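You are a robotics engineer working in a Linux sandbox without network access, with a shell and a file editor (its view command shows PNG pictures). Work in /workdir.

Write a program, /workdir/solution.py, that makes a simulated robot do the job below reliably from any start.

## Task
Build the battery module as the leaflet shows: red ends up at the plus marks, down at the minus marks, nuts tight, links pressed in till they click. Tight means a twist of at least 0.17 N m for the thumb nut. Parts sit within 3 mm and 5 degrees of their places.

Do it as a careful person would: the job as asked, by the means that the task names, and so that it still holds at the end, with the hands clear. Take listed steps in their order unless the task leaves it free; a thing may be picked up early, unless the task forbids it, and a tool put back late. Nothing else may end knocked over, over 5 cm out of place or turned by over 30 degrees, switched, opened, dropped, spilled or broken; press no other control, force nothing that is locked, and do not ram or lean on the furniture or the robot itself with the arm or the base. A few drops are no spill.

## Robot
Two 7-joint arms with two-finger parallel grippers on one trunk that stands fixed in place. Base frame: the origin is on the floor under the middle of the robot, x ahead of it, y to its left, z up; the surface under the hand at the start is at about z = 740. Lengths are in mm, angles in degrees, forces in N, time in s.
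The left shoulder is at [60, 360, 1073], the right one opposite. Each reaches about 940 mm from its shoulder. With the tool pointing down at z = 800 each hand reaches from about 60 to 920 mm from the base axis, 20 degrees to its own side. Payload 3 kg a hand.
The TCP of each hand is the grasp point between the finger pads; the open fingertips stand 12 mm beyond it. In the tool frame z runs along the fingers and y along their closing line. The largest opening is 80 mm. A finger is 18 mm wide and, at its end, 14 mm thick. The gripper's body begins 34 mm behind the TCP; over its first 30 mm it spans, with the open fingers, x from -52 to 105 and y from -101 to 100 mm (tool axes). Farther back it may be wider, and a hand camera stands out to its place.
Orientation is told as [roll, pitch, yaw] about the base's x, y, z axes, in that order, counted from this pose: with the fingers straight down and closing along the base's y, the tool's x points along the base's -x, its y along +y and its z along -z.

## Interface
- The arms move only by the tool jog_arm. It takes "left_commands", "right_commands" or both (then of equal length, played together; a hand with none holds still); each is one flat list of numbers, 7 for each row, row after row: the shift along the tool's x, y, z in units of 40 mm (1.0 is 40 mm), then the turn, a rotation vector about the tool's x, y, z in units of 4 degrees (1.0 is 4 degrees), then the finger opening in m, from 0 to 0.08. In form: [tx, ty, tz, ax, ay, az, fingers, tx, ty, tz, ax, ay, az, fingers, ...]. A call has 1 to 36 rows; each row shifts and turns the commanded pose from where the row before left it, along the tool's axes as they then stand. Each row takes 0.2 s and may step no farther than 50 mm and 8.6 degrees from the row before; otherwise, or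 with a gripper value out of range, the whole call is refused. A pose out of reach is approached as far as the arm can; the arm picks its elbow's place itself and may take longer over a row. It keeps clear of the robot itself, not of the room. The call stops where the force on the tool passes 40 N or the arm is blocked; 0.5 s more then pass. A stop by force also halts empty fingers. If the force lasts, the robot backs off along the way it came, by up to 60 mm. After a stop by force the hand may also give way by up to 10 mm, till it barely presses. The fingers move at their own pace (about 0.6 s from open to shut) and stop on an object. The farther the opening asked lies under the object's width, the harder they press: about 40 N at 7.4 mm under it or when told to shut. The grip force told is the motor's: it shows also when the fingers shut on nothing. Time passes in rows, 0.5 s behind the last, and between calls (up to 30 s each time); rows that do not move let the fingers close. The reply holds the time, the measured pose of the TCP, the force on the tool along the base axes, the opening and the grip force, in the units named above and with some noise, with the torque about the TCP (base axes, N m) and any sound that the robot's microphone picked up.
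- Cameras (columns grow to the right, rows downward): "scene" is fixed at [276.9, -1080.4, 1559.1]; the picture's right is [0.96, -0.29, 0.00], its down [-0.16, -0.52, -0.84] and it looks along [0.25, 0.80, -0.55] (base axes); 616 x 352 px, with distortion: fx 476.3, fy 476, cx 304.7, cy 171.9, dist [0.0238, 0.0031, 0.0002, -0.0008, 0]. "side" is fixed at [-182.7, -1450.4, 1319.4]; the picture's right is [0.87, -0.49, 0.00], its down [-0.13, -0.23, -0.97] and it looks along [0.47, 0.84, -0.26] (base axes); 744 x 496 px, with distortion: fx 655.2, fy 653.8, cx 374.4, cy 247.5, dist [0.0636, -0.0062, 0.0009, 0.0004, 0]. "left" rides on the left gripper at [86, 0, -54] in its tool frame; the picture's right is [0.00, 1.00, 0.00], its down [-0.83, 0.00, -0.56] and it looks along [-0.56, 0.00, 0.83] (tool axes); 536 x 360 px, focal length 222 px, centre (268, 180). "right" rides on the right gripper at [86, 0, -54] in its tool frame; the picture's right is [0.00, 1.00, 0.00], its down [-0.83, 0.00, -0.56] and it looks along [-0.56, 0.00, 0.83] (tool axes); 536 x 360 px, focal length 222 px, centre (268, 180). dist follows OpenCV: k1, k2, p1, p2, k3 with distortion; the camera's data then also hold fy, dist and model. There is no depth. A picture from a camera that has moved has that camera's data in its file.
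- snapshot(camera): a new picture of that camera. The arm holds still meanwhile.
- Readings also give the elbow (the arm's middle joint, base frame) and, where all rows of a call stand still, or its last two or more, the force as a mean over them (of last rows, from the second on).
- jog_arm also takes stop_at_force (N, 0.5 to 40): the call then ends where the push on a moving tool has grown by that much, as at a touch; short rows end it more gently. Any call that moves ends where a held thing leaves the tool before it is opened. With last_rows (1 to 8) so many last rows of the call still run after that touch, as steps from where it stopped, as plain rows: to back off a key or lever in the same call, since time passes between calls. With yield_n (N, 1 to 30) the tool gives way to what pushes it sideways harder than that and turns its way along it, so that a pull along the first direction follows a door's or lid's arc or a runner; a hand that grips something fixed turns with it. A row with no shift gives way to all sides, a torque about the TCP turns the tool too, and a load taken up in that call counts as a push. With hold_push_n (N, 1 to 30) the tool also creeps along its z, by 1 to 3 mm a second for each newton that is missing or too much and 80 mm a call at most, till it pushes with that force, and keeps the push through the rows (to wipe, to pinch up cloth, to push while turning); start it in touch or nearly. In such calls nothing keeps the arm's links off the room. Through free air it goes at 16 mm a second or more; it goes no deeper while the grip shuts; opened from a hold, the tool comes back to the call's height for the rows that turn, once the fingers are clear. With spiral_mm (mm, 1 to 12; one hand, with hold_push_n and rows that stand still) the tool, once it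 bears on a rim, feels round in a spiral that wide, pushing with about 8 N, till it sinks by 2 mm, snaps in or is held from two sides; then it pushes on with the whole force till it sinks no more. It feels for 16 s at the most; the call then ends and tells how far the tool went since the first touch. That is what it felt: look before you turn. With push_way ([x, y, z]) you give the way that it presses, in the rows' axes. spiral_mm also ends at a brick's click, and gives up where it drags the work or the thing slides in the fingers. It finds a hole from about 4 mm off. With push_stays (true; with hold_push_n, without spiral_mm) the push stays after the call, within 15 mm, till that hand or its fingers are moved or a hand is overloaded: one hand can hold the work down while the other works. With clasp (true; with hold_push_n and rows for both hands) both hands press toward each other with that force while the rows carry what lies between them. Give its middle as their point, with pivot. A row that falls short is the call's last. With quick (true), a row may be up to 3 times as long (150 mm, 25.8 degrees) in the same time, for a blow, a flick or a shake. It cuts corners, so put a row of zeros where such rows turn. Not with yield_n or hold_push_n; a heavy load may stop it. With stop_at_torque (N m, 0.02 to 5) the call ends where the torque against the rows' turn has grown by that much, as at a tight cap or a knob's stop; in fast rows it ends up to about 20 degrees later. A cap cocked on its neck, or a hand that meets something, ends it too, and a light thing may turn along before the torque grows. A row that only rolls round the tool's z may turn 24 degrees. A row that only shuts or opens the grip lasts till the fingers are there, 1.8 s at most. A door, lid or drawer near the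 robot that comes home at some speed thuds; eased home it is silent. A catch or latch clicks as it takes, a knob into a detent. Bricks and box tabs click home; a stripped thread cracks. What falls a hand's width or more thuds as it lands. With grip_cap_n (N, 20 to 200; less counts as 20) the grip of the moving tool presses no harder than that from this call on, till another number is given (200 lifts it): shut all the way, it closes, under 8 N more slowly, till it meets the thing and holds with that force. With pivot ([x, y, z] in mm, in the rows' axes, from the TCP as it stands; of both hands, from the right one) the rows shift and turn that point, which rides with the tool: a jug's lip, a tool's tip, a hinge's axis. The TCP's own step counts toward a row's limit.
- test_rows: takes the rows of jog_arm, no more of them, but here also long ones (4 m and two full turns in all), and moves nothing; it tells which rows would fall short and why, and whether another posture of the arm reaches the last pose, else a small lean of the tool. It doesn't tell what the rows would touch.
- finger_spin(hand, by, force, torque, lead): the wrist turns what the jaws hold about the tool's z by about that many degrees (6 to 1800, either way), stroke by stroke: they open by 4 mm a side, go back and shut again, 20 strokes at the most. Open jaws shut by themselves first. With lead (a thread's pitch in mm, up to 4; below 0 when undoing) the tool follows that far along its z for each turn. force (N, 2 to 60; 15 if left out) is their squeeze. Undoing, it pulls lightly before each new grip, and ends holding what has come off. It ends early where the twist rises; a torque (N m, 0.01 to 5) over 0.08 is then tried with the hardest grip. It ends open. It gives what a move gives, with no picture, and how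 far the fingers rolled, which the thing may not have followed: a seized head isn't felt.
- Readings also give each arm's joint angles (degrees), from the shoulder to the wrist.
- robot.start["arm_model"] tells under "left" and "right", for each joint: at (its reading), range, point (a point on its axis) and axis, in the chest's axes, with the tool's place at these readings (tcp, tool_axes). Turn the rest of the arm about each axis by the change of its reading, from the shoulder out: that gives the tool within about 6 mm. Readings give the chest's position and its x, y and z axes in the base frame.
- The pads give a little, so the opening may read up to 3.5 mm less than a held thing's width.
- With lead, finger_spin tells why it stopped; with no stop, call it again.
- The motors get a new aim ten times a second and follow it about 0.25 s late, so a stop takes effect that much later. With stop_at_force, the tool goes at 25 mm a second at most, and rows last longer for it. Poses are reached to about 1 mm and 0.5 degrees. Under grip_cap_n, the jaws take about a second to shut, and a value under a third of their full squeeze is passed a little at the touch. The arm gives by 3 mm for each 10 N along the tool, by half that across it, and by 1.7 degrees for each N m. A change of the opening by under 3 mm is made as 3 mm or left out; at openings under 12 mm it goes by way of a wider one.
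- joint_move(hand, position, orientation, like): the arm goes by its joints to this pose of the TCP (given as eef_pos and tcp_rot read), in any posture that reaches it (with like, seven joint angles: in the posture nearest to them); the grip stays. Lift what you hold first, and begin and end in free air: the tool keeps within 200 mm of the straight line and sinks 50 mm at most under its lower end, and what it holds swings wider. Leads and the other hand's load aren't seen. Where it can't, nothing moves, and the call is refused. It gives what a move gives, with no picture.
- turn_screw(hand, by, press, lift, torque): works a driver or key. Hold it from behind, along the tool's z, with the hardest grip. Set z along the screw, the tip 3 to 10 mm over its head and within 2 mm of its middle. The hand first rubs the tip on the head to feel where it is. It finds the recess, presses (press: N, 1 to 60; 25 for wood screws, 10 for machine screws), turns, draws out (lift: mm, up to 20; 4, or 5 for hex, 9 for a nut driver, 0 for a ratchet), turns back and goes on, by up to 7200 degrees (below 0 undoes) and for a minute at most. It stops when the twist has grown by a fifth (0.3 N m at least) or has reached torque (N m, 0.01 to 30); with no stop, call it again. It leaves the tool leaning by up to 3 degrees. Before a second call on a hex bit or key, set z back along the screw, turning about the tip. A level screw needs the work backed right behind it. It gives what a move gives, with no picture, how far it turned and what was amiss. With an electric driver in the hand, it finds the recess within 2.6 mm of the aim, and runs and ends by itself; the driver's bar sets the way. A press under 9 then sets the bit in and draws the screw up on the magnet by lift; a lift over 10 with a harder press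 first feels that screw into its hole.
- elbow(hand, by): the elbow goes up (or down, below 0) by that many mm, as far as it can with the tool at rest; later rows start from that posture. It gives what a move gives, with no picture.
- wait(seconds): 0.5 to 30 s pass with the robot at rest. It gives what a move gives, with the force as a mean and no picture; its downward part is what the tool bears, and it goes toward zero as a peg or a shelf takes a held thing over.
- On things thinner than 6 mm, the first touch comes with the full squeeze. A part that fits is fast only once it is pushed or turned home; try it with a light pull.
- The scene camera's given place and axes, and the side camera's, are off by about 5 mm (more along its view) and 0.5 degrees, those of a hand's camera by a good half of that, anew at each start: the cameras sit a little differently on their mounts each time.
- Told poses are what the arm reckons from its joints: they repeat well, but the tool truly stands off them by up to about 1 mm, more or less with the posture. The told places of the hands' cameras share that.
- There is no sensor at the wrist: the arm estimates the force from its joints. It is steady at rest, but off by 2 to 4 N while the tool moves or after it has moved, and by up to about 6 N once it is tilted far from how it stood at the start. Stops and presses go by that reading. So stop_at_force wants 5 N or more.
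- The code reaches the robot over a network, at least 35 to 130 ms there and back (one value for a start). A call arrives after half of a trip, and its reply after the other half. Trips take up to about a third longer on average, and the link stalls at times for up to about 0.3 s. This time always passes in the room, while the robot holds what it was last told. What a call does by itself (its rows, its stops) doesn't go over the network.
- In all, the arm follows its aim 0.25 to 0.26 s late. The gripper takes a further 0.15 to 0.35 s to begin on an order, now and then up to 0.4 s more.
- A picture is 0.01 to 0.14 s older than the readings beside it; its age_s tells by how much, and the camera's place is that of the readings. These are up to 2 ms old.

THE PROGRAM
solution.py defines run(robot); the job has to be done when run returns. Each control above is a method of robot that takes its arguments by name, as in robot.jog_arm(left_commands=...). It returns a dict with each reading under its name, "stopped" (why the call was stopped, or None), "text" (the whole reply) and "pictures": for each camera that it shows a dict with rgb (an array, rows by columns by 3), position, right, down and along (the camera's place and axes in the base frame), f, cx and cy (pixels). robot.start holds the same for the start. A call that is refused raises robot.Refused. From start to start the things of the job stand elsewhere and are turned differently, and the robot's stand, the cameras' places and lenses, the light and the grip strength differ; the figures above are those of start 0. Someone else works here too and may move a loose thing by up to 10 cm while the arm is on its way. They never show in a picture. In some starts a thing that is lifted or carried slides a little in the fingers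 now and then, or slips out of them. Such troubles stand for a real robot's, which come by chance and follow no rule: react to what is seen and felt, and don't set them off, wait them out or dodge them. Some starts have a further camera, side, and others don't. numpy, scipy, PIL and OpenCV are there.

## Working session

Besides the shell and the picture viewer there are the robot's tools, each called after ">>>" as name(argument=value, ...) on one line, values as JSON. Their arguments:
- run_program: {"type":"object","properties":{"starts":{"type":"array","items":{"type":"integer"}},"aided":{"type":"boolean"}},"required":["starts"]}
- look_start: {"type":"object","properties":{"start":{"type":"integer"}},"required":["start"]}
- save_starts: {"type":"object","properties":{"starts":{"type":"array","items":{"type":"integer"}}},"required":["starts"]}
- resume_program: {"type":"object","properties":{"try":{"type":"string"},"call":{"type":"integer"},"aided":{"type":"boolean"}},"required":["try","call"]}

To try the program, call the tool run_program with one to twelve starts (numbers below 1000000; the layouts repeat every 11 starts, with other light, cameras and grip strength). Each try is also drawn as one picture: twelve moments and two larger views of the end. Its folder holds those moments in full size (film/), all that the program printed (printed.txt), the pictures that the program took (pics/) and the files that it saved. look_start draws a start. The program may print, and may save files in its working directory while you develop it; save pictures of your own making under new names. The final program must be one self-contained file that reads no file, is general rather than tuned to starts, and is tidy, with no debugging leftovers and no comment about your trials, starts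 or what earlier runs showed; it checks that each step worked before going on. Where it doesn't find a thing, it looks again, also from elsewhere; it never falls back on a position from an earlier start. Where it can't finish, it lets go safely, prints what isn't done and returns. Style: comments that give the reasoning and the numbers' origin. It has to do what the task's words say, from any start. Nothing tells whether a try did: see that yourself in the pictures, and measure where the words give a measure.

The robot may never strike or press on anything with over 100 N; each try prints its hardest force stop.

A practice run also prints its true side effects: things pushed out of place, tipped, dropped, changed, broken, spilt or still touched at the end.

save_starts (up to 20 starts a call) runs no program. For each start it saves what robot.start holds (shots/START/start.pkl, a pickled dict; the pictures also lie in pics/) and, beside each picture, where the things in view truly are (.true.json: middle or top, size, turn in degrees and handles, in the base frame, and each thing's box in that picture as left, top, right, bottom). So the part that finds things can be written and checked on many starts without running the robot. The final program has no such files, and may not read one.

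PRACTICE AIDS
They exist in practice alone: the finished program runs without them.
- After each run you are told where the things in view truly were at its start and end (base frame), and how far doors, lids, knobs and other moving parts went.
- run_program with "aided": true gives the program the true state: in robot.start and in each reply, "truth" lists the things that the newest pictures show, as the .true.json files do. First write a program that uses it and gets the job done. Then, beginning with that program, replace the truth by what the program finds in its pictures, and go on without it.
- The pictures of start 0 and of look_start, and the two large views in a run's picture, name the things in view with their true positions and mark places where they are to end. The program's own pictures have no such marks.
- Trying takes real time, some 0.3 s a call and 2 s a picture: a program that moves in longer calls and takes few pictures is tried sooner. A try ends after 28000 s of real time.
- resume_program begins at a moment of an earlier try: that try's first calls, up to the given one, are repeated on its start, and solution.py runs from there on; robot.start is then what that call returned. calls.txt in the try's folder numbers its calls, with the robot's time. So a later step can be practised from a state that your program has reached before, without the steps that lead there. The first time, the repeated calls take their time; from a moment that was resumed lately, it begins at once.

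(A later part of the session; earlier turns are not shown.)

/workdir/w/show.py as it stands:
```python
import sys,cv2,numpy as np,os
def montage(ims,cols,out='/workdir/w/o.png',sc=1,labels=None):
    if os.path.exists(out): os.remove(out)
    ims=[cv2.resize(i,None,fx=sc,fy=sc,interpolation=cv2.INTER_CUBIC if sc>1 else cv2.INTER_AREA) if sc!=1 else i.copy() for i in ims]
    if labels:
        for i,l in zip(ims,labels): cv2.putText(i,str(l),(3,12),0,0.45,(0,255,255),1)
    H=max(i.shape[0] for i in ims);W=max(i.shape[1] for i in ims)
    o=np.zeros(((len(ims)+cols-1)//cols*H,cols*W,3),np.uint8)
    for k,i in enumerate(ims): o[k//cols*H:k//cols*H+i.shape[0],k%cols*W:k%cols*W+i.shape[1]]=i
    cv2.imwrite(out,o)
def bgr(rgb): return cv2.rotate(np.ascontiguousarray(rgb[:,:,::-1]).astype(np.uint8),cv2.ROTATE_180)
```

>>> run_program(starts=[22,23,24,25,26,27,28,29,30,31,32], aided=true)

```text
start 22: the program ran to its end; ended at 1022 s after 462 calls; force stops 0; side effects: none; picture: runs/022_start22/film.png
truly, at the start (base frame, mm): lithium cell middle [820.0, 248.0, 775.0], turned 160.0 degrees; lithium cell middle [818.0, 129.0, 775.0], turned 54.0 degrees; lithium cell middle [640.0, 93.0, 780.0], turned -90.0 degrees; lithium cell middle [750.0, 177.0, 780.0], turned -90.0 degrees; lithium cell middle [789.0, 35.0, 775.0], turned -61.0 degrees; lithium cell middle [750.0, 93.0, 780.0], turned -90.0 degrees; top frame middle [534.0, -29.0, 747.0], turned 40.0 degrees; thumb nut middle [575.0, -384.0, 748.0], turned -82.0 degrees; thumb nut middle [813.0, -242.0, 748.0], turned -20.0 degrees; cell link middle [652.0, -283.0, 748.0], turned -161.0 degrees; cell link middle [723.0, -274.0, 748.0], turned -18.0 degrees; cell link middle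 [821.0, -191.0, 748.0], turned 180.0 degrees
truly, at the end (base frame, mm): lithium cell middle [720.0, -139.0, 789.0], turned 159.0 degrees; lithium cell middle [720.0, -87.0, 789.0], turned -6.0 degrees; lithium cell middle [720.0, -113.0, 789.0], turned 0.0 degrees; lithium cell middle [720.0, -165.0, 789.0], turned -179.0 degrees; lithium cell middle [720.0, -35.0, 789.0], turned -17.0 degrees; lithium cell middle [720.0, -61.0, 789.0], turned -120.0 degrees; top frame middle [720.0, -100.0, 823.0], turned 90.0 degrees; thumb nut middle [720.0, -2.0, 839.0], turned -114.0 degrees; thumb nut middle [720.0, -198.0, 839.0], turned 18.0 degrees; cell link middle [720.0, -152.0, 836.0], turned -90.0 degrees; cell link middle [720.0, -100.0, 836.0], turned 90.0 degrees; cell link middle [720.0, -48.0, 836.0], turned 90.0 degrees
The battery module is built.

start 23: the program ran to its end; ended at 882 s after 392 calls; force stops 0; side effects: none; picture: runs/022_start23/film.png
truly, at the start (base frame, mm): lithium cell middle [444.0, 225.0, 775.0], turned 97.0 degrees; lithium cell middle [586.0, 53.0, 775.0], turned 142.0 degrees; lithium cell middle [590.0, 243.0, 780.0], turned -90.0 degrees; lithium cell middle [700.0, 327.0, 780.0], turned -90.0 degrees; lithium cell middle [560.0, 399.0, 775.0], turned 75.0 degrees; lithium cell middle [700.0, 243.0, 780.0], turned -90.0 degrees; top frame middle [472.0, 162.0, 747.0], turned -7.0 degrees; thumb nut middle [555.0, -235.0, 748.0], turned 19.0 degrees; thumb nut middle [486.0, -241.0, 748.0], turned -80.0 degrees; cell link middle [488.0, 56.0, 748.0], turned 12.0 degrees; cell link middle [552.0, -82.0, 748.0], turned -110.0 degrees; cell link middle [664.0, -170.0, 751.0], turned -62.0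 degrees
truly, at the end (base frame, mm): 
The battery module is built.

start 24: the program ran to its end; ended at 1234 s after 623 calls; force stops 0; side effects: none; picture: runs/022_start24/film.png
truly, at the start (base frame, mm): lithium cell middle [579.0, 183.0, 775.0], turned -20.0 degrees; lithium cell middle [647.0, 139.0, 775.0], turned -34.0 degrees; lithium cell middle [640.0, 243.0, 780.0], turned -90.0 degrees; lithium cell middle [750.0, 327.0, 780.0], turned -90.0 degrees; lithium cell middle [695.0, 213.0, 775.0], turned -22.0 degrees; lithium cell middle [750.0, 243.0, 780.0], turned -90.0 degrees; top frame middle [476.0, 91.0, 747.0], turned -168.0 degrees; thumb nut middle [752.0, -302.0, 748.0], turned 124.0 degrees; thumb nut middle [720.0, -195.0, 748.0], turned -142.0 degrees; cell link middle [628.0, 12.0, 748.0], turned -98.0 degrees; cell link middle [649.0, -118.0, 748.0], turned 46.0 degrees; cell link middle [729.0, -127.0, 748.0], turned 108.0 degrees
truly, at the end (base frame, mm): lithium cell middle [720.0, 11.0, 789.0], turned -50.0 degrees; lithium cell middle [720.0, 115.0, 789.0], turned -5.0 degrees; lithium cell middle [720.0, 37.0, 789.0], turned -90.0 degrees; lithium cell middle [720.0, -15.0, 789.0], turned -88.0 degrees; lithium cell middle [720.0, 63.0, 789.0], turned 23.0 degrees; lithium cell middle [720.0, 89.0, 789.0], turned -105.0 degrees; top frame middle [720.0, 50.0, 823.0], turned -90.0 degrees; thumb nut middle [720.0, 148.0, 839.0], turned -108.0 degrees; thumb nut middle [720.0, -48.0, 839.0], turned -84.0 degrees; cell link middle [720.0, 102.0, 836.0], turned -90.0 degrees; cell link middle [720.0, -2.0, 836.0], turned -90.0 degrees; cell link middle [720.0, 50.0, 836.0], turned 90.0 degrees
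link 1-2: the link slipped out of the fingers
link 3-4: the link slipped out of the fingers
link 3-4: the link slipped out of the fingers
link 5-6: the left arm did not get through: stopped in row 18 (left hand): the held thing left the tool; the commanded pose is now the measured one
link 5-6: the link slipped out of the fingers
The battery module is built.

start 25: the program ran to its end; ended at 1329 s after 645 calls; force stops 0; side effects: none; picture: runs/022_start25/film.png
truly, at the start (base frame, mm): lithium cell middle [668.0, 102.0, 775.0], turned 161.0 degrees; lithium cell middle [778.0, 340.0, 775.0], turned 9.0 degrees; lithium cell middle [690.0, 193.0, 780.0], turned -90.0 degrees; lithium cell middle [800.0, 277.0, 780.0], turned -90.0 degrees; lithium cell middle [901.0, 382.0, 775.0], turned 152.0 degrees; lithium cell middle [800.0, 193.0, 780.0], turned -90.0 degrees; top frame middle [557.0, 83.0, 747.0], turned 77.0 degrees; thumb nut middle [574.0, -154.0, 748.0], turned 107.0 degrees; thumb nut middle [757.0, -268.0, 748.0], turned 12.0 degrees; cell link middle [673.0, -134.0, 748.0], turned 39.0 degrees; cell link middle [669.0, -58.0, 748.0], turned -179.0 degrees; cell link middle [754.0, -161.0, 748.0], turned -153.0 degrees
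truly, at the end (base frame, mm): lithium cell middle [770.0, -39.0, 789.0], turned 60.0 degrees; lithium cell middle [770.0, 65.0, 789.0], turned -171.0 degrees; lithium cell middle [770.0, 39.0, 789.0], turned -90.0 degrees; lithium cell middle [770.0, -13.0, 789.0], turned -73.0 degrees; lithium cell middle [770.0, 13.0, 789.0], turned 91.0 degrees; lithium cell middle [770.0, -65.0, 789.0], turned -35.0 degrees; top frame middle [771.0, 0.0, 823.0], turned 90.0 degrees; thumb nut middle [770.0, 98.0, 839.0], turned -17.0 degrees; thumb nut middle [770.0, -98.0, 839.0], turned 59.0 degrees; cell link middle [771.0, -52.0, 836.0], turned 90.0 degrees; cell link middle [771.0, 52.0, 836.0], turned 90.0 degrees; cell link middle [771.0, 0.0, 836.0], turned -90.0 degrees
cell 1: the cell slipped out of the fingers
cell 2: the cell slipped out of the fingers
cell 2: no sure grasp is found for the cell
cell 2: the cell is not where it was
The battery module is built.

start 26: the program ran to its end; ended at 894 s after 428 calls; force stops 0; side effects: none; picture: runs/022_start26/film.png
truly, at the start (base frame, mm): lithium cell middle [761.0, 28.0, 775.0], turned 56.0 degrees; lithium cell middle [524.0, 124.0, 775.0], turned 104.0 degrees; lithium cell middle [590.0, 193.0, 780.0], turned -90.0 degrees; lithium cell middle [700.0, 277.0, 780.0], turned -90.0 degrees; lithium cell middle [761.0, 137.0, 775.0], turned -43.0 degrees; lithium cell middle [700.0, 193.0, 780.0], turned -90.0 degrees; top frame middle [500.0, -53.0, 747.0], turned -128.0 degrees; thumb nut middle [715.0, -323.0, 748.0], turned -179.0 degrees; thumb nut middle [767.0, -218.0, 748.0], turned 53.0 degrees; cell link middle [470.0, -191.0, 748.0], turned -103.0 degrees;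 cell link middle [624.0, -209.0, 751.0], turned -110.0 degrees; cell link middle [712.0, -163.0, 748.0], turned 97.0 degrees; leaflet middle [920.0, 50.0, 873.0], turned -82.0 degrees
truly, at the end (base frame, mm): lithium cell middle [670.0, 65.0, 789.0], turned 101.0 degrees; lithium cell middle [670.0, -39.0, 789.0], turned 104.0 degrees; lithium cell middle [670.0, -13.0, 789.0], turned -90.0 degrees; lithium cell middle [670.0, -65.0, 789.0], turned -90.0 degrees; lithium cell middle [670.0, 13.0, 789.0], turned -118.0 degrees; lithium cell middle [670.0, 39.0, 789.0], turned -105.0 degrees; top frame middle [670.0, 0.0, 823.0], turned -90.0 degrees; thumb nut middle [670.0, 98.0, 839.0], turned 155.0 degrees; thumb nut middle [670.0, -98.0, 839.0], turned 109.0 degrees; cell link middle [670.0, 0.0, 836.0], turned -90.0 degrees; cell link middle [670.0, 52.0, 836.0], turned -90.0 degrees; cell link middle [670.0, -52.0, 836.0], turned -90.0 degrees
cell 1: the link slipped out of the fingers
The battery module is built.

start 27: the program ran to its end; ended at 1082 s after 522 calls; force stops 0; side effects: none; picture: runs/022_start27/film.png
truly, at the start (base frame, mm): lithium cell middle [638.0, 202.0, 775.0], turned -38.0 degrees; lithium cell middle [760.0, 213.0, 775.0], turned 88.0 degrees; lithium cell middle [690.0, 243.0, 780.0], turned -90.0 degrees; lithium cell middle [800.0, 327.0, 780.0], turned -90.0 degrees; lithium cell middle [857.0, 149.0, 775.0], turned 112.0 degrees; lithium cell middle [800.0, 243.0, 780.0], turned -90.0 degrees; top frame middle [607.0, 11.0, 747.0], turned -47.0 degrees; thumb nut middle [731.0, -284.0, 748.0], turned 115.0 degrees; thumb nut middle [855.0, -208.0, 748.0], turned 53.0 degrees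; cell link middle [572.0, -147.0, 748.0], turned 159.0 degrees; cell link middle [767.0, -117.0, 748.0], turned -167.0 degrees; cell link middle [859.0, -1.0, 748.0], turned 73.0 degrees
truly, at the end (base frame, mm): 
right thumb nut: the thumb nut slipped out of the fingers
The battery module is built.

start 28: the program ran to its end; ended at 989 s after 440 calls; force stops 0; side effects: none; picture: runs/022_start28/film.png
truly, at the start (base frame, mm): lithium cell middle [496.0, -121.0, 775.0], turned -82.0 degrees; lithium cell middle [801.0, 97.0, 775.0], turned 43.0 degrees; lithium cell middle [590.0, 93.0, 780.0], turned -90.0 degrees; lithium cell middle [700.0, 177.0, 780.0], turned -90.0 degrees; lithium cell middle [553.0, 42.0, 775.0], turned -167.0 degrees; lithium cell middle [700.0, 93.0, 780.0], turned -90.0 degrees; top frame middle [756.0, -192.0, 747.0], turned 94.0 degrees; thumb nut middle [447.0, -261.0, 748.0], turned 93.0 degrees; thumb nut middle [589.0, -376.0, 748.0], turned -87.0 degrees; cell link middle [469.0, -196.0, 748.0], turned 159.0 degrees; cell link middle [667.0, -321.0, 748.0], turned 166.0 degrees; cell link middle [610.0, -255.0, 748.0], turned -62.0 degrees
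truly, at the end (base frame, mm): 
The battery module is built.

start 29: the program ran to its end; ended at 1215 s after 575 calls; force stops 0; side effects: none; picture: runs/022_start29/film.png
truly, at the start (base frame, mm): lithium cell middle [769.0, 44.0, 775.0], turned -156.0 degrees; lithium cell middle [488.0, 55.0, 775.0], turned -154.0 degrees; lithium cell middle [590.0, 93.0, 780.0], turned -90.0 degrees; lithium cell middle [700.0, 177.0, 780.0], turned -90.0 degrees; lithium cell middle [750.0, -65.0, 775.0], turned 117.0 degrees; lithium cell middle [700.0, 93.0, 780.0], turned -90.0 degrees; top frame middle [463.0, -93.0, 747.0], turned -83.0 degrees; thumb nut middle [599.0, -379.0, 748.0], turned 17.0 degrees; thumb nut middle [781.0, -369.0, 748.0], turned 98.0 degrees; cell link middle [482.0, -313.0, 748.0], turned -176.0 degrees; cell link middle [580.0, -218.0, 748.0], turned 25.0 degrees; cell link middle [759.0, -119.0, 748.0], turned -153.0 degrees
truly, at the end (base frame, mm): lithium cell middle [670.0, -87.0, 789.0], turned 144.0 degrees; lithium cell middle [670.0, -139.0, 789.0], turned -64.0 degrees; lithium cell middle [670.0, -113.0, 789.0], turned -57.0 degrees; lithium cell middle [670.0, -165.0, 789.0], turned 148.0 degrees; lithium cell middle [670.0, -35.0, 789.0], turned -138.0 degrees; lithium cell middle [670.0, -61.0, 789.0], turned 169.0 degrees; top frame middle [670.0, -100.0, 823.0], turned -90.0 degrees; thumb nut middle [670.0, -198.0, 839.0], turned -17.0 degrees; thumb nut middle [670.0, -2.0, 839.0], turned -9.0 degrees; cell link middle [670.0, -152.0, 836.0], turned -90.0 degrees; cell link middle [670.0, -100.0, 836.0], turned 90.0 degrees; cell link middle [670.0, -48.0, 836.0], turned -90.0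 degrees
cell 4: the cell slipped out of the fingers
left thumb nut: the thumb nut slipped out of the fingers
The battery module is built.

start 30: the program ran to its end; ended at 1103 s after 543 calls; force stops 0; side effects: none; picture: runs/022_start30/film.png
truly, at the start (base frame, mm): lithium cell middle [865.0, 114.0, 775.0], turned -84.0 degrees; lithium cell middle [603.0, 282.0, 775.0], turned -114.0 degrees; lithium cell middle [690.0, 193.0, 780.0], turned -90.0 degrees; lithium cell middle [800.0, 277.0, 780.0], turned -90.0 degrees; lithium cell middle [949.0, 277.0, 775.0], turned 59.0 degrees; lithium cell middle [800.0, 193.0, 780.0], turned -90.0 degrees; top frame middle [599.0, 80.0, 747.0], turned 110.0 degrees; thumb nut middle [758.0, -338.0, 748.0], turned 41.0 degrees; thumb nut middle [633.0, -324.0, 748.0], turned -77.0 degrees; cell link middle [649.0, -92.0, 748.0], turned 74.0 degrees; cell link middle [705.0, -185.0, 748.0], turned -100.0 degrees; cell link middle [869.0, -163.0, 748.0], turned -49.0 degrees
truly, at the end (base frame, mm): 
left thumb nut: the thumb nut slipped out of the fingers
link 3-4: the link slipped out of the fingers
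The battery module is built.

start 31: the program ran to its end; ended at 893 s after 413 calls; force stops 0; side effects: none; picture: runs/022_start31/film.png
truly, at the start (base frame, mm): lithium cell middle [753.0, -6.0, 775.0], turned -2.0 degrees; lithium cell middle [584.0, 77.0, 775.0], turned 101.0 degrees; lithium cell middle [590.0, 193.0, 780.0], turned -90.0 degrees; lithium cell middle [700.0, 277.0, 780.0], turned -90.0 degrees; lithium cell middle [414.0, 210.0, 775.0], turned -47.0 degrees; lithium cell middle [700.0, 193.0, 780.0], turned -90.0 degrees; top frame middle [486.0, -19.0, 747.0], turned 104.0 degrees; thumb nut middle [447.0, -174.0, 748.0], turned -41.0 degrees; thumb nut middle [757.0, -336.0, 748.0], turned -152.0 degrees; cell link middle [595.0, -256.0, 748.0], turned 54.0 degrees; cell link middle [632.0, -174.0, 748.0], turned -153.0 degrees; cell link middle [754.0, -146.0, 748.0], turned 156.0 degrees; leaflet middle [922.0, -82.0, 873.0], turned -98.0 degrees
truly, at the end (base frame, mm): lithium cell middle [670.0, 66.0, 789.0], turned 13.0 degrees; lithium cell middle [670.0, 13.0, 789.0], turned 71.0 degrees; lithium cell middle [670.0, -13.0, 789.0], turned -90.0 degrees; lithium cell middle [670.0, -65.0, 789.0], turned -90.0 degrees; lithium cell middle [670.0, -39.0, 789.0], turned -92.0 degrees; lithium cell middle [670.0, 39.0, 789.0], turned -104.0 degrees; top frame middle [670.0, 0.0, 823.0], turned 90.0 degrees; thumb nut middle [670.0, -98.0, 839.0], turned 19.0 degrees; thumb nut middle [670.0, 98.0, 839.0], turned 179.0 degrees; cell link middle [670.0, 0.0, 836.0], turned -90.0 degrees; cell link middle [670.0, 52.0, 836.0], turned -90.0 degrees; cell link middle [670.0, -52.0, 836.0], turned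 -90.0 degrees
The battery module is built.

start 32: the program ran to its end; ended at 972 s after 448 calls; force stops 0; side effects: none; picture: runs/022_start32/film.png
truly, at the start (base frame, mm): lithium cell middle [859.0, 187.0, 775.0], turned 21.0 degrees; lithium cell middle [583.0, 335.0, 775.0], turned 177.0 degrees; lithium cell middle [690.0, 243.0, 780.0], turned -90.0 degrees; lithium cell middle [800.0, 327.0, 780.0], turned -90.0 degrees; lithium cell middle [746.0, 254.0, 775.0], turned -78.0 degrees; lithium cell middle [800.0, 243.0, 780.0], turned -90.0 degrees; top frame middle [509.0, 87.0, 747.0], turned -41.0 degrees; thumb nut middle [625.0, -251.0, 748.0], turned -166.0 degrees; thumb nut middle [770.0, -172.0, 748.0], turned -131.0 degrees; cell link middle [540.0, -75.0, 748.0], turned -10.0 degrees; cell link middle [678.0, -164.0, 748.0], turned 158.0 degrees; cell link middle [709.0, -101.0, 748.0], turned -21.0 degrees
truly, at the end (base frame, mm): lithium cell middle [770.0, 115.0, 789.0], turned 66.0 degrees; lithium cell middle [770.0, 11.0, 789.0], turned -138.0 degrees; lithium cell middle [770.0, 37.0, 789.0], turned -90.0 degrees; lithium cell middle [770.0, -15.0, 789.0], turned -90.0 degrees; lithium cell middle [770.0, 64.0, 789.0], turned 27.0 degrees; lithium cell middle [770.0, 89.0, 789.0], turned -136.0 degrees; top frame middle [770.0, 50.0, 823.0], turned -90.0 degrees; thumb nut middle [770.0, 148.0, 839.0], turned -48.0 degrees; thumb nut middle [770.0, -48.0, 839.0], turned -76.0 degrees; cell link middle [771.0, -2.0, 836.0], turned -90.0 degrees; cell link middle [770.0, 50.0, 836.0], turned 90.0 degrees; cell link middle [770.0, 102.0, 836.0], turned 90.0 degrees
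The battery module is built.
```

```bash
cd /workdir; grep -i -h "hardest" runs/022_start*/log.txt | cut -c1-200 | sort | uniq | head; for s in 24 25 26 27 29 30; do echo "== $s"; grep -B7 "TROUBLE" runs/022_start$s/log.txt | cut -c1-210; done
```

```text
== 24
 778.1     go l [511.2   8.7 807. ] [-0. -0. 30.] miss [-0.2 -0.2  0.7  0.  -0.2  0.2] w 29.6 F [-0.  0. -1.] j [-19, 30, 81]   
 779.7     go l [511.2   9.4 781.3] [ 0.  0. 30.] miss [-0.2  0.5 -0.   0.1  0.3  0.3] w 29.6 F [-1.  0. -0.] j [-20, 29, 82] {'stop_at_force': 10}  
 781.1     go l [511.6   8.4 761.7] [ 0.  0. 29.] miss [ 0.2 -0.5  0.4  0.1  0.3 -0.3] w 29.6 F [ 1. -1.  0.] j [-21, 27, 82] {'stop_at_force': 10}  
 782.5     go l [511.3   8.3 761.2] [ 0.  0. 29.] miss [-0.2 -0.3 -0.3  0.   0.1 -0.2] w 15.0 F [ 1. -2. -0.] j [-21, 27, 82]   
 783.7     TEXT elbow left hand out of reach, approached as far as the arm can: row 1
 783.7     elbow left [31.2, 35.6, 6.0, 119.8, -8.1, 25.2, 72.8] [270.1, 223.1, 1281.9] [-0.2 -0.3 -0.2  0.1  0.  -0.2]
 787.7     go l [696.1  91.6 879.3] [ -0.   0. -77.] miss [-23.5 -10.6  13.4  -0.    0.1  12.8] w 0.0 F [-0. -1. -2.] j [-18, 51, -44]  stopped in row 18 (left hand): the held thing left the tool; the comma ['h
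 787.7 TROUBLE the link slipped out of the fingers
--
 987.3     go l [511.2   9.5 806.7] [ 0.  3. 30.] miss [-0.5  0.5 -0.1 -0.  -0.   0.1] w 28.9 F [-1.  0. -0.] j [-13, 32, 76]   
 988.9     go l [511.7   8.9 781.7] [ 0.  3. 30.] miss [-0.  -0.1 -0.1 -0.  -0.   0.1] w 28.9 F [-1.  1. -0.] j [-14, 29, 76] {'stop_at_force': 10}  
 990.3     go l [511.8   8.9 761.7] [ 0.  3. 30.] miss [ 0.1 -0.1 -0.1 -0.  -0.   0.1] w 28.9 F [-0.  0. -1.] j [-15, 27, 77] {'stop_at_force': 10}  
 991.7     go l [511.9   9.  761.7] [ 0.  3. 30.] miss [ 0.1  0.1 -0.   0.  -0.   0. ] w 14.4 F [-0.  0. -1.] j [-15, 27, 77]   
 992.9     TEXT elbow left hand out of reach, approached as far as the arm can: row 1
 992.9     elbow left [31.7, 35.7, 5.5, 119.3, -1.1, 26.4, 67.0] [269.0, 221.1, 1282.0] [ 0.1  0.1  0.1  0.  -0.1  0. ]
 994.6     go l [532.5  13.6 879.8] [-0.  3. 18.] miss [-187.1  -36.    13.4   -0.4   -0.1  107.7] w 0.0 F [ 0. -2. -0.] j [-1, 41, 54]  stopped in row 6 (left hand): the held thing left the tool; the comman 
 994.6 TROUBLE the link slipped out of the fingers
--
1041.0     go r [ 657.3 -108.6  799.2] [ 0.  0. 47.] miss [ 0.2 -0.1  0.2 -0.1  0.3 -0.1] w 38.0 F [-1.  2. -1.] j [-12, 38, -16]   
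1042.7     go r [ 656.9 -108.4  773.9] [-0.  0. 47.] miss [-0.2  0.1 -0.1 -0.1 -0.1 -0.1] w 38.0 F [ 1.  2. -0.] j [-13, 35, -15] {'stop_at_force': 10}  
1044.1     go r [ 657.  -107.8  753.4] [-0.  0. 47.] miss [-0.1  0.7 -0.6 -0.1 -0.1 -0.1] w 38.0 F [-0.  1. -0.] j [-14, 34, -15] {'stop_at_force': 10}  
1045.3     go r [ 656.7 -108.6  753.3] [ 0. -0. 47.] miss [-0.4 -0.4 -0.4  0.4 -0.1 -0.1] w 22.2 F [ 1.  2. -1.] j [-13, 33, -16]   
1046.2     TEXT elbow right hand out of reach, approached as far as the arm can: row 1
1046.2     elbow right [12.5, 45.7, 10.5, 102.0, -13.4, 33.1, -15.5] [333.0, -284.0, 1235.9] [-0.4 -0.3 -0.4  0.4 -0.1 -0.1]
1047.5     go r [ 654.2 -106.5  839.7] [-0. -0. 51.] miss [  77.3  -75.8   46.4   -0.2   -0.2 -128.6] w 0.0 F [ 0.  0. -1.] j [-12, 40, -21]  stopped in row 4 (right hand): the held thing left the tool; the com
1047.5 TROUBLE the link slipped out of the fingers
--
1158.5     go l [ 693.8 -147.8  803.1] [  0. -30.  10.] miss [-0.4 -0.3  0.   0.3  0.  -0. ] w 55.9 F [ 0. -0. -1.] j [-7, 34, 65]   
1160.2     go l [ 694.4 -147.4  778.4] [  0. -30.  10.] miss [ 0.2  0.1  0.3  0.2  0.  -0.1] w 55.9 F [-0. -1.  0.] j [-7, 33, 66] {'stop_at_force': 10}  
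1161.8     go l [ 693.9 -147.2  758.1] [  0. -30.  10.] miss [-0.3  0.3  0.   0.2  0.  -0.1] w 55.9 F [ 0. -0. -0.] j [-7, 32, 66] {'stop_at_force': 10}  
1163.2     go l [ 693.9 -147.2  758.1] [  0. -30.  10.] miss [-0.1  0.1  0.   0.1  0.  -0. ] w 43.2 F [ 1. -0. -0.] j [-7, 32, 66]   
1164.3     TEXT elbow left hand out of reach, approached as far as the arm can: row 1
1164.3     elbow left [52.9, 69.6, -18.4, 63.4, -15.2, 32.6, 70.1] [276.0, 118.0, 1110.1] [-0.2 -0.1  0.   0.1  0.  -0. ]
1168.3     go l [577.1 -26.2 799.1] [ 29.  37. -84.] miss [ 30.7 -30.4   2.  -19.  -17.3  15.5] w 33.3 F [-0.  0.  0.] j [-44, 58, -16]  stopped in row 18 (left hand): the held thing left the tool; the comma 
1168.3 TROUBLE the left arm did not get through: stopped in row 18 (left hand): the held thing left the tool; the commanded pose is now the measured one
1169.1     go l [576.4 -26.  829.1] [ 29.  36. -84.] miss [-0.7  0.2  0.  -0.1 -0.   0. ] w 0.0 F [-0. -2. -0.] j [-44, 60, -17]   
1169.1 TROUBLE the link slipped out of the fingers
== 25
  97.0     go l [668.1 102.  848.9] [ -0.   9. -60.] miss [ 0.3 -0.4 -0.1 -0.2  0.2 -0.3] w 37.0 F [-1. -0. -1.] j [-15, 56, -27]   
  98.6     go l [667.7 102.4 824.6] [  0.   9. -60.] miss [-0.1 -0.   0.6  0.3  0.1 -0.2] w 37.0 F [-2. -0.  1.] j [-16, 54, -26] {'stop_at_force': 10}  
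 100.1     go l [668.2 103.4 803.8] [  0.   9. -60.] miss [ 0.4  1.  -0.2  0.3 -0.3  0.2] w 37.0 F [-1.  0.  2.] j [-16, 51, -25] {'stop_at_force': 10}  
 101.5     go l [668.1 103.4 803.7] [  0.   9. -60.] miss [ 0.1  0.5 -0.2  0.1 -0.1  0.1] w 20.5 F [-2.  0.  2.] j [-16, 51, -25]   
 102.4     TEXT elbow left hand out of reach, approached as far as the arm can: row 1
 102.4     elbow left [15.2, 44.1, 10.3, 93.4, -16.5, 51.4, -25.3] [325.0, 273.0, 1243.0] [ 0.1  0.5 -0.2  0.1 -0.1  0.1]
 103.9     go l [667.9 103.5 939. ] [  0.   9. -60.] miss [-102.8   37.9   90.3   -0.1   -0.1   60.3] w 0.0 F [-1. -0. -2.] j [-13, 64, -28]  stopped in row 5 (left hand): the held thing left the tool; the comm
 103.9 TROUBLE the cell slipped out of the fingers
--
 281.0     go l [799.6 192.7 854.2] [  0.  -6. -45.] miss [-0.6 -0.2  0.2  0.2 -0.1  0. ] w 37.2 F [-1.  1.  1.] j [1, 48, -34]   
 282.6     go l [799.7 192.7 829.4] [ -0.  -6. -45.] miss [-0.5 -0.2  0.4 -0.3 -0.   0.1] w 37.2 F [-2. -0.  2.] j [2, 46, -34] {'stop_at_force': 10}  
 284.2     go l [800.6 193.6 808.8] [ -0.  -6. -45.] miss [ 0.4  0.7 -0.2 -0.3 -0.   0.1] w 37.2 F [-1.  1. -0.] j [1, 45, -34] {'stop_at_force': 10}  
 285.8     go l [800.6 193.4 809. ] [  0.  -6. -45.] miss [0.2 0.1 0.1 0.1 0.  0.1] w 20.5 F [ 0.  1. -0.] j [1, 45, -34]   
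 286.7     TEXT elbow left hand out of reach, approached as far as the arm can: row 1
 286.7     elbow left [10.0, 54.6, 3.0, 75.2, 1.2, 45.2, -34.1] [360.2, 303.0, 1189.0] [0.2 0.2 0.1 0.1 0.  0.1]
 287.8     go l [800.  192.8 942. ] [  0.  -6. -45.] miss [ 29.6 153.7  93.   -0.2  -0.2  45.1] w 0.0 F [-1. -0.  0.] j [1, 56, -33]  stopped in row 4 (left hand): the held thing left the tool; the comman 
 287.8 TROUBLE the cell slipped out of the fingers
--
 316.7 MARK call 212
 316.7   move left cell pick [741.4 194.8 756.8] lean 24 yaw 58 open 31.0 -> table [734.9 374.9 756.8] lean 24 yaw -60
 329.5     TEXT elbow left hand out of reach, approached as far as the arm can: row 1
 329.5     elbow left [13.5, 29.7, 11.9, 89.2, -1.7, 70.7, 24.9] [276.1, 291.0, 1308.1] [-0.1  0.1  0.4 -0.1  0.  -0. ]
 331.9     go l [741.2 194.9 839.9] [ 0. 24. 58.] miss [-0.2  0.1 -0.1  0.1  0.3  0.1] w 80.0 F [ 0. -0. -0.] j [20, 64, 56]   
 333.6     go l [741.3 194.6 802.2] [ 0. 24. 58.] miss [-0.1 -0.2  0.3  0.   0.1  0.1] w 31.4 F [ 0. -1.  3.] j [20, 61, 55]   
 333.6   close#38 cell q 0.88 [725.9 170.  750.5] tilt 90.0 yaw 147.8 moved [-0.2 -0.2 -0. ]
 333.6 TROUBLE no sure grasp is found for the cell
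--
 432.9      cand cell 0.19 (array([751.4, 485.9, 778.9]), 129) False
 432.9      cand cell 0.34 (array([784. , 479.9, 819.7]), 61) False
 432.9      cand cell 0.38 (array([761.7, 450.1, 802. ]), 93) False
 432.9      cand cell 0.29 (array([749.3, 483. , 820.8]), 54) False
 432.9      cand cell 0.18 (array([743.9, 483.7, 778.5]), 132) False
 432.9      cand cell 0.17 (array([768.2, 453. , 781.7]), 117) False
 432.9      cand cell 0.39 (array([766.2, 400. , 750.6]), 90) False
 432.9 TROUBLE the cell is not where it was
== 26
 102.5     go r [ 714.8 -175.1  798.8] [ 0.  0. 98.] miss [ 0.6 -0.3 -0.2 -0.   0.1  0.2] w 37.5 F [0. 0. 1.] j [-11, 42, -75]   
 104.1     go r [ 714.6 -174.3  774.5] [ 0.  0. 98.] miss [ 0.4  0.5  0.5 -0.   0.1  0.2] w 37.5 F [-1. -0.  2.] j [-12, 40, -75] {'stop_at_force': 10}  
 105.6     go r [ 714.3 -174.5  753.8] [ 0.  0. 98.] miss [ 0.1  0.3 -0.2 -0.   0.1  0.2] w 37.5 F [-0.  0.  0.] j [-12, 38, -75] {'stop_at_force': 10}  
 106.9     go r [ 714.4 -174.5  753.8] [ 0.  0. 98.] miss [ 0.1  0.2 -0.1 -0.   0.   0.1] w 22.2 F [-0.  0.  0.] j [-12, 38, -75]   
 107.8     TEXT elbow right hand out of reach, approached as far as the arm can: row 1
 107.8     elbow right [7.0, 50.0, 9.8, 93.1, -12.2, 38.1, -74.6] [349.9, -309.9, 1214.1] [ 0.1  0.2 -0.1 -0.   0.   0.1]
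 109.0     go r [ 707.4 -184.7  799.2] [-0. -0. 97.] miss [ 87.6 147.6   5.4   0.1  -0.2   7.1] w 0.0 F [-1.  1.  0.] j [-12, 40, -75]  stopped in row 4 (right hand): the held thing left the tool; the comma 
 109.0 TROUBLE the link slipped out of the fingers
== 27
 372.5     go r [ 679.7 -190.7  800.7] [ -0.   0. 150.] miss [-1.  -0.1 -0.6  0.1 -0.2  0.1] w 40.8 F [-1. -2. -0.] j [-11, 36, -128]   
 374.2     go r [ 680.4 -190.4  776.5] [  0.  -0. 150.] miss [-0.3  0.2  0.2  0.   0.2  0.1] w 40.8 F [-2.  0.  2.] j [-12, 35, -127] {'stop_at_force': 10}  
 375.8     go r [ 680.8 -191.1  756.3] [  0.  -0. 150.] miss [ 0.1 -0.5 -0.  -0.   0.4  0.1] w 40.8 F [-1.  0.  2.] j [-12, 34, -127] {'stop_at_force': 10}  
 377.3     go r [ 680.7 -191.1  756.3] [ -0.   0. 150.] miss [-0.  -0.3 -0.   0.1 -0.4  0. ] w 23.8 F [-0.  0.  2.] j [-12, 33, -127]   
 378.2     TEXT elbow right hand out of reach, approached as far as the arm can: row 1
 378.2     elbow right [5.7, 44.7, 9.7, 103.2, -12.5, 32.9, -126.9] [337.1, -318.1, 1239.9] [-0.  -0.4 -0.   0.1 -0.4  0. ]
 381.0     go r [745.4 -87.4 879.4] [  0.   0. 106.] miss [-24.5 -38.2   1.6  -0.    0.1  16.1] w 0.0 F [-2. -2. -0.] j [-6, 56, -82]  stopped in row 10 (right hand): the held thing left the tool; the comm ['he
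 381.0 TROUBLE the thumb nut slipped out of the fingers
== 29
 312.4     go r [589.9  92.8 853.7] [-0.  0.  0.] miss [ 0.6  0.5 -0.3 -0.2 -0.   0.2] w 37.2 F [ 1. -1. -0.] j [-17, 50, 50]   
 314.1     go r [588.9  92.1 828.9] [ 0. -0. -0.] miss [-0.4 -0.2 -0.1 -0.  -0.1 -0.1] w 37.2 F [ 0. -0.  0.] j [-18, 47, 51] {'stop_at_force': 10}  
 315.5     go r [589.   92.6 809.4] [ 0. -0. -0.] miss [-0.3  0.3  0.4 -0.  -0.1 -0.1] w 37.2 F [-0. -0.  0.] j [-18, 45, 51] {'stop_at_force': 10}  
 316.9     go r [588.9  92.5 809.3] [ 0. -0. -0.] miss [-0.3  0.1  0.1 -0.  -0.  -0. ] w 20.4 F [-0. -0.  0.] j [-18, 45, 51]   
 318.1     TEXT elbow right hand out of reach, approached as far as the arm can: row 1
 318.1     elbow right [34.0, 45.7, 7.6, 90.7, -8.0, 44.0, 45.3] [288.8, -192.0, 1235.2] [-0.3 -0.   0.1 -0.  -0.  -0.1]
 319.4     go r [588.2  91.8 918.7] [ 0. -0. -0.] miss [-81.4 205.5  69.4   0.    0.  -90.1] w 0.0 F [-1. -0.  0.] j [-6, 54, 44]  stopped in row 4 (right hand): the held thing left the tool; the comma 
 319.4 TROUBLE the cell slipped out of the fingers
--
 732.6     go r [ 780.8 -369.5  801.1] [-0.  0. 90.] miss [ 0.4  0.8 -0.2 -0.2 -0.1  0.4] w 40.4 F [ 0. -1. -0.] j [-15, 48, -83]   
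 734.2     go r [ 780.6 -370.5  776.9] [-0.  0. 90.] miss [ 0.2 -0.2  0.6 -0.2 -0.1 -0.2] w 40.4 F [-1. -0. -0.] j [-15, 46, -83] {'stop_at_force': 10}  
 735.8     go r [ 781.1 -370.4  755.7] [ 0. -0. 90.] miss [ 0.7 -0.1 -0.6  0.2  0.3 -0.2] w 40.4 F [-0. -1.  1.] j [-15, 46, -83] {'stop_at_force': 10}  
 737.2     go r [ 780.9 -370.3  755.7] [ 0. -0. 90.] miss [ 0.2  0.1 -0.3  0.   0.2 -0.1] w 23.8 F [-0. -1.  1.] j [-15, 45, -83]   
 738.1     TEXT elbow right hand out of reach, approached as far as the arm can: row 1
 738.1     elbow right [-10.9, 57.0, 12.9, 79.6, -15.0, 45.4, -82.9] [367.0, -400.0, 1178.2] [ 0.2  0.1 -0.3  0.   0.2 -0.1]
 740.8     go r [ 710.8 -141.5  880. ] [ 0.  0. 90.] miss [  41.2 -139.3    2.8   -0.1    0.    -0.1] w 0.0 F [ 0. -0. -0.] j [-15, 50, -63]  stopped in row 10 (right hand): the held thing left the tool; the co
 740.8 TROUBLE the thumb nut slipped out of the fingers
== 30
 575.5     go r [ 632.3 -324.1  801. ] [ 0. -0. 90.] miss [ 0.3  0.4 -0.3  0.2  0.2  0.3] w 40.5 F [ 1. -1.  0.] j [-16, 30, -76]   
 577.0     go r [ 632.  -324.1  776.4] [-0.  0. 90.] miss [ 0.   0.4  0.1 -0.1 -0.1  0.2] w 40.5 F [1. 0. 0.] j [-18, 27, -74] {'stop_at_force': 10}  
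 578.6     go r [ 632.1 -324.2  756.5] [-0.  0. 90.] miss [ 0.1  0.3  0.2 -0.1 -0.1 -0.3] w 40.5 F [ 0. -0.  0.] j [-18, 25, -73] {'stop_at_force': 10}  
 580.0     go r [ 632.  -324.3  756.4] [-0.  0. 90.] miss [-0.   0.   0.  -0.1 -0.  -0.1] w 23.7 F [ 1. -0.  0.] j [-18, 25, -73]   
 580.8     TEXT elbow right hand out of reach, approached as far as the arm can: row 1
 580.8     elbow right [-10.5, 37.2, 12.7, 119.1, -18.4, 25.3, -73.3] [314.1, -389.0, 1276.1] [-0.   0.   0.  -0.1 -0.  -0.1]
 582.4     go r [ 620.6 -209.5  799.6] [-0.  0. 90.] miss [  21.  -209.9    3.2   -0.2   -0.1   -0.1] w 0.0 F [ 2. -1. -0.] j [-18, 30, -63]  stopped in row 5 (right hand): the held thing left the tool; the com
 582.4 TROUBLE the thumb nut slipped out of the fingers
--
 912.5     go l [606.6 -69.5 802.5] [   0.  -33. -121.] miss [ 0.1  0.   0.2 -0.  -0.1  0.1] w 55.2 F [0. 2. 0.] j [25, 46, -111]   
 914.1     go l [607.1 -69.2 777.3] [   0.  -33. -121.] miss [ 0.6  0.3  0.  -0.1 -0.   0.1] w 55.2 F [-1. -0. -0.] j [25, 44, -112] {'stop_at_force': 10}  
 915.7     go l [606.9 -70.3 757.6] [   0.  -33. -121.] miss [ 0.4 -0.8  0.3 -0.1 -0.   0.1] w 55.2 F [-1. -2.  1.] j [25, 43, -112] {'stop_at_force': 10}  
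 917.5     go l [606.9 -70.3 757.4] [   0.  -33. -121.] miss [ 0.2 -0.4 -0.  -0.1 -0.   0. ] w 39.0 F [-1. -2.  1.] j [25, 43, -112]   
 918.6     TEXT elbow left hand out of reach, approached as far as the arm can: row 1
 918.6     elbow left [26.3, 53.8, 7.3, 86.4, 38.5, 47.2, -118.8] [327.1, 215.9, 1193.8] [ 0.2 -0.5  0.2 -0.1 -0.   0. ]
 920.7     go l [585.9 -50.2 800.2] [-31. -23. -74.] miss [ 57.8 -55.3  -2.7 -64.9 -65.  -73.7] w 3.9 F [1. 1. 0.] j [41, 60, -78]  stopped in row 8 (left hand): the held thing left the tool; the comman 
 920.7 TROUBLE the link slipped out of the fingers
```

```bash
cd /workdir && ls runs/022_start23 | grep -v '^[dv][0-9]'; ls runs/022_start23/film; cat w/reg.out | tail -4; cat w/m.py
```

```text
calls.txt
film
film.png
log.txt
pics
printed.txt
solution.py
states.pkl
00_0s.png
01_25s.png
02_58s.png
03_94s.png
04_119s.png
05_152s.png
06_204s.png
07_254s.png
08_352s.png
09_557s.png
10_741s.png
11_882s.png
018_start18 True 31s  | frame 1 q.55,.55,.25,.35,.80 | rack 2 q.76,.69 | cell 6 q.81,.80,.81,.77,.78,.77 | link 3 q.76,.73,.81 | nut 2 q.84,.85
018_start19 True 16s  | frame 1 q.85 | rack 2 q.73,.70 | cell 6 q.86,.82,.80,.81,.78,.77 | link 3 q.79,.83,.80 | nut 2 q.81,.82
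018_start20 True 21s  | frame 1 q.58,.61,.93 | rack 2 q.77,.70 | cell 6 q.85,.79,.82,.80,.74,.79 | link 3 q.83,.78,.79 | nut 2 q.84,.85
018_start21 True 19s  | frame 1 q.92 | rack 2 q.72,.65,.43,.39,.43,.43,.38,.31,.31,.30 | cell 6 q.86,.82,.79,.82,.82,.77 | link 3 q.83,.83,.78 | nut 2 q.91,.85
import sys,glob; sys.path.insert(0,'/workdir/w')
from show import *
# m.py run cols crop(x0,y0,x1,y1 or -) scale n1 n2 ...
run,cols,crop,sc=sys.argv[1:5]; ims=[];lab=[]
for n in sys.argv[5:]:
    r=run
    if ':' in n: r,n=n.split(':')
    f=glob.glob(f'/workdir/runs/{r}/v{int(n):03d}_*.jpg')[0]; im=cv2.imread(f)
    if im.shape[1]<600: im=cv2.resize(im,None,fx=2,fy=2)
    if crop!='-': x0,y0,x1,y1=map(int,crop.split(',')); im=im[y0:y1,x0:x1]
    ims.append(im); lab.append(f.split('/')[-1][:-4])
montage(ims,int(cols),sc=float(sc),labels=lab)
```

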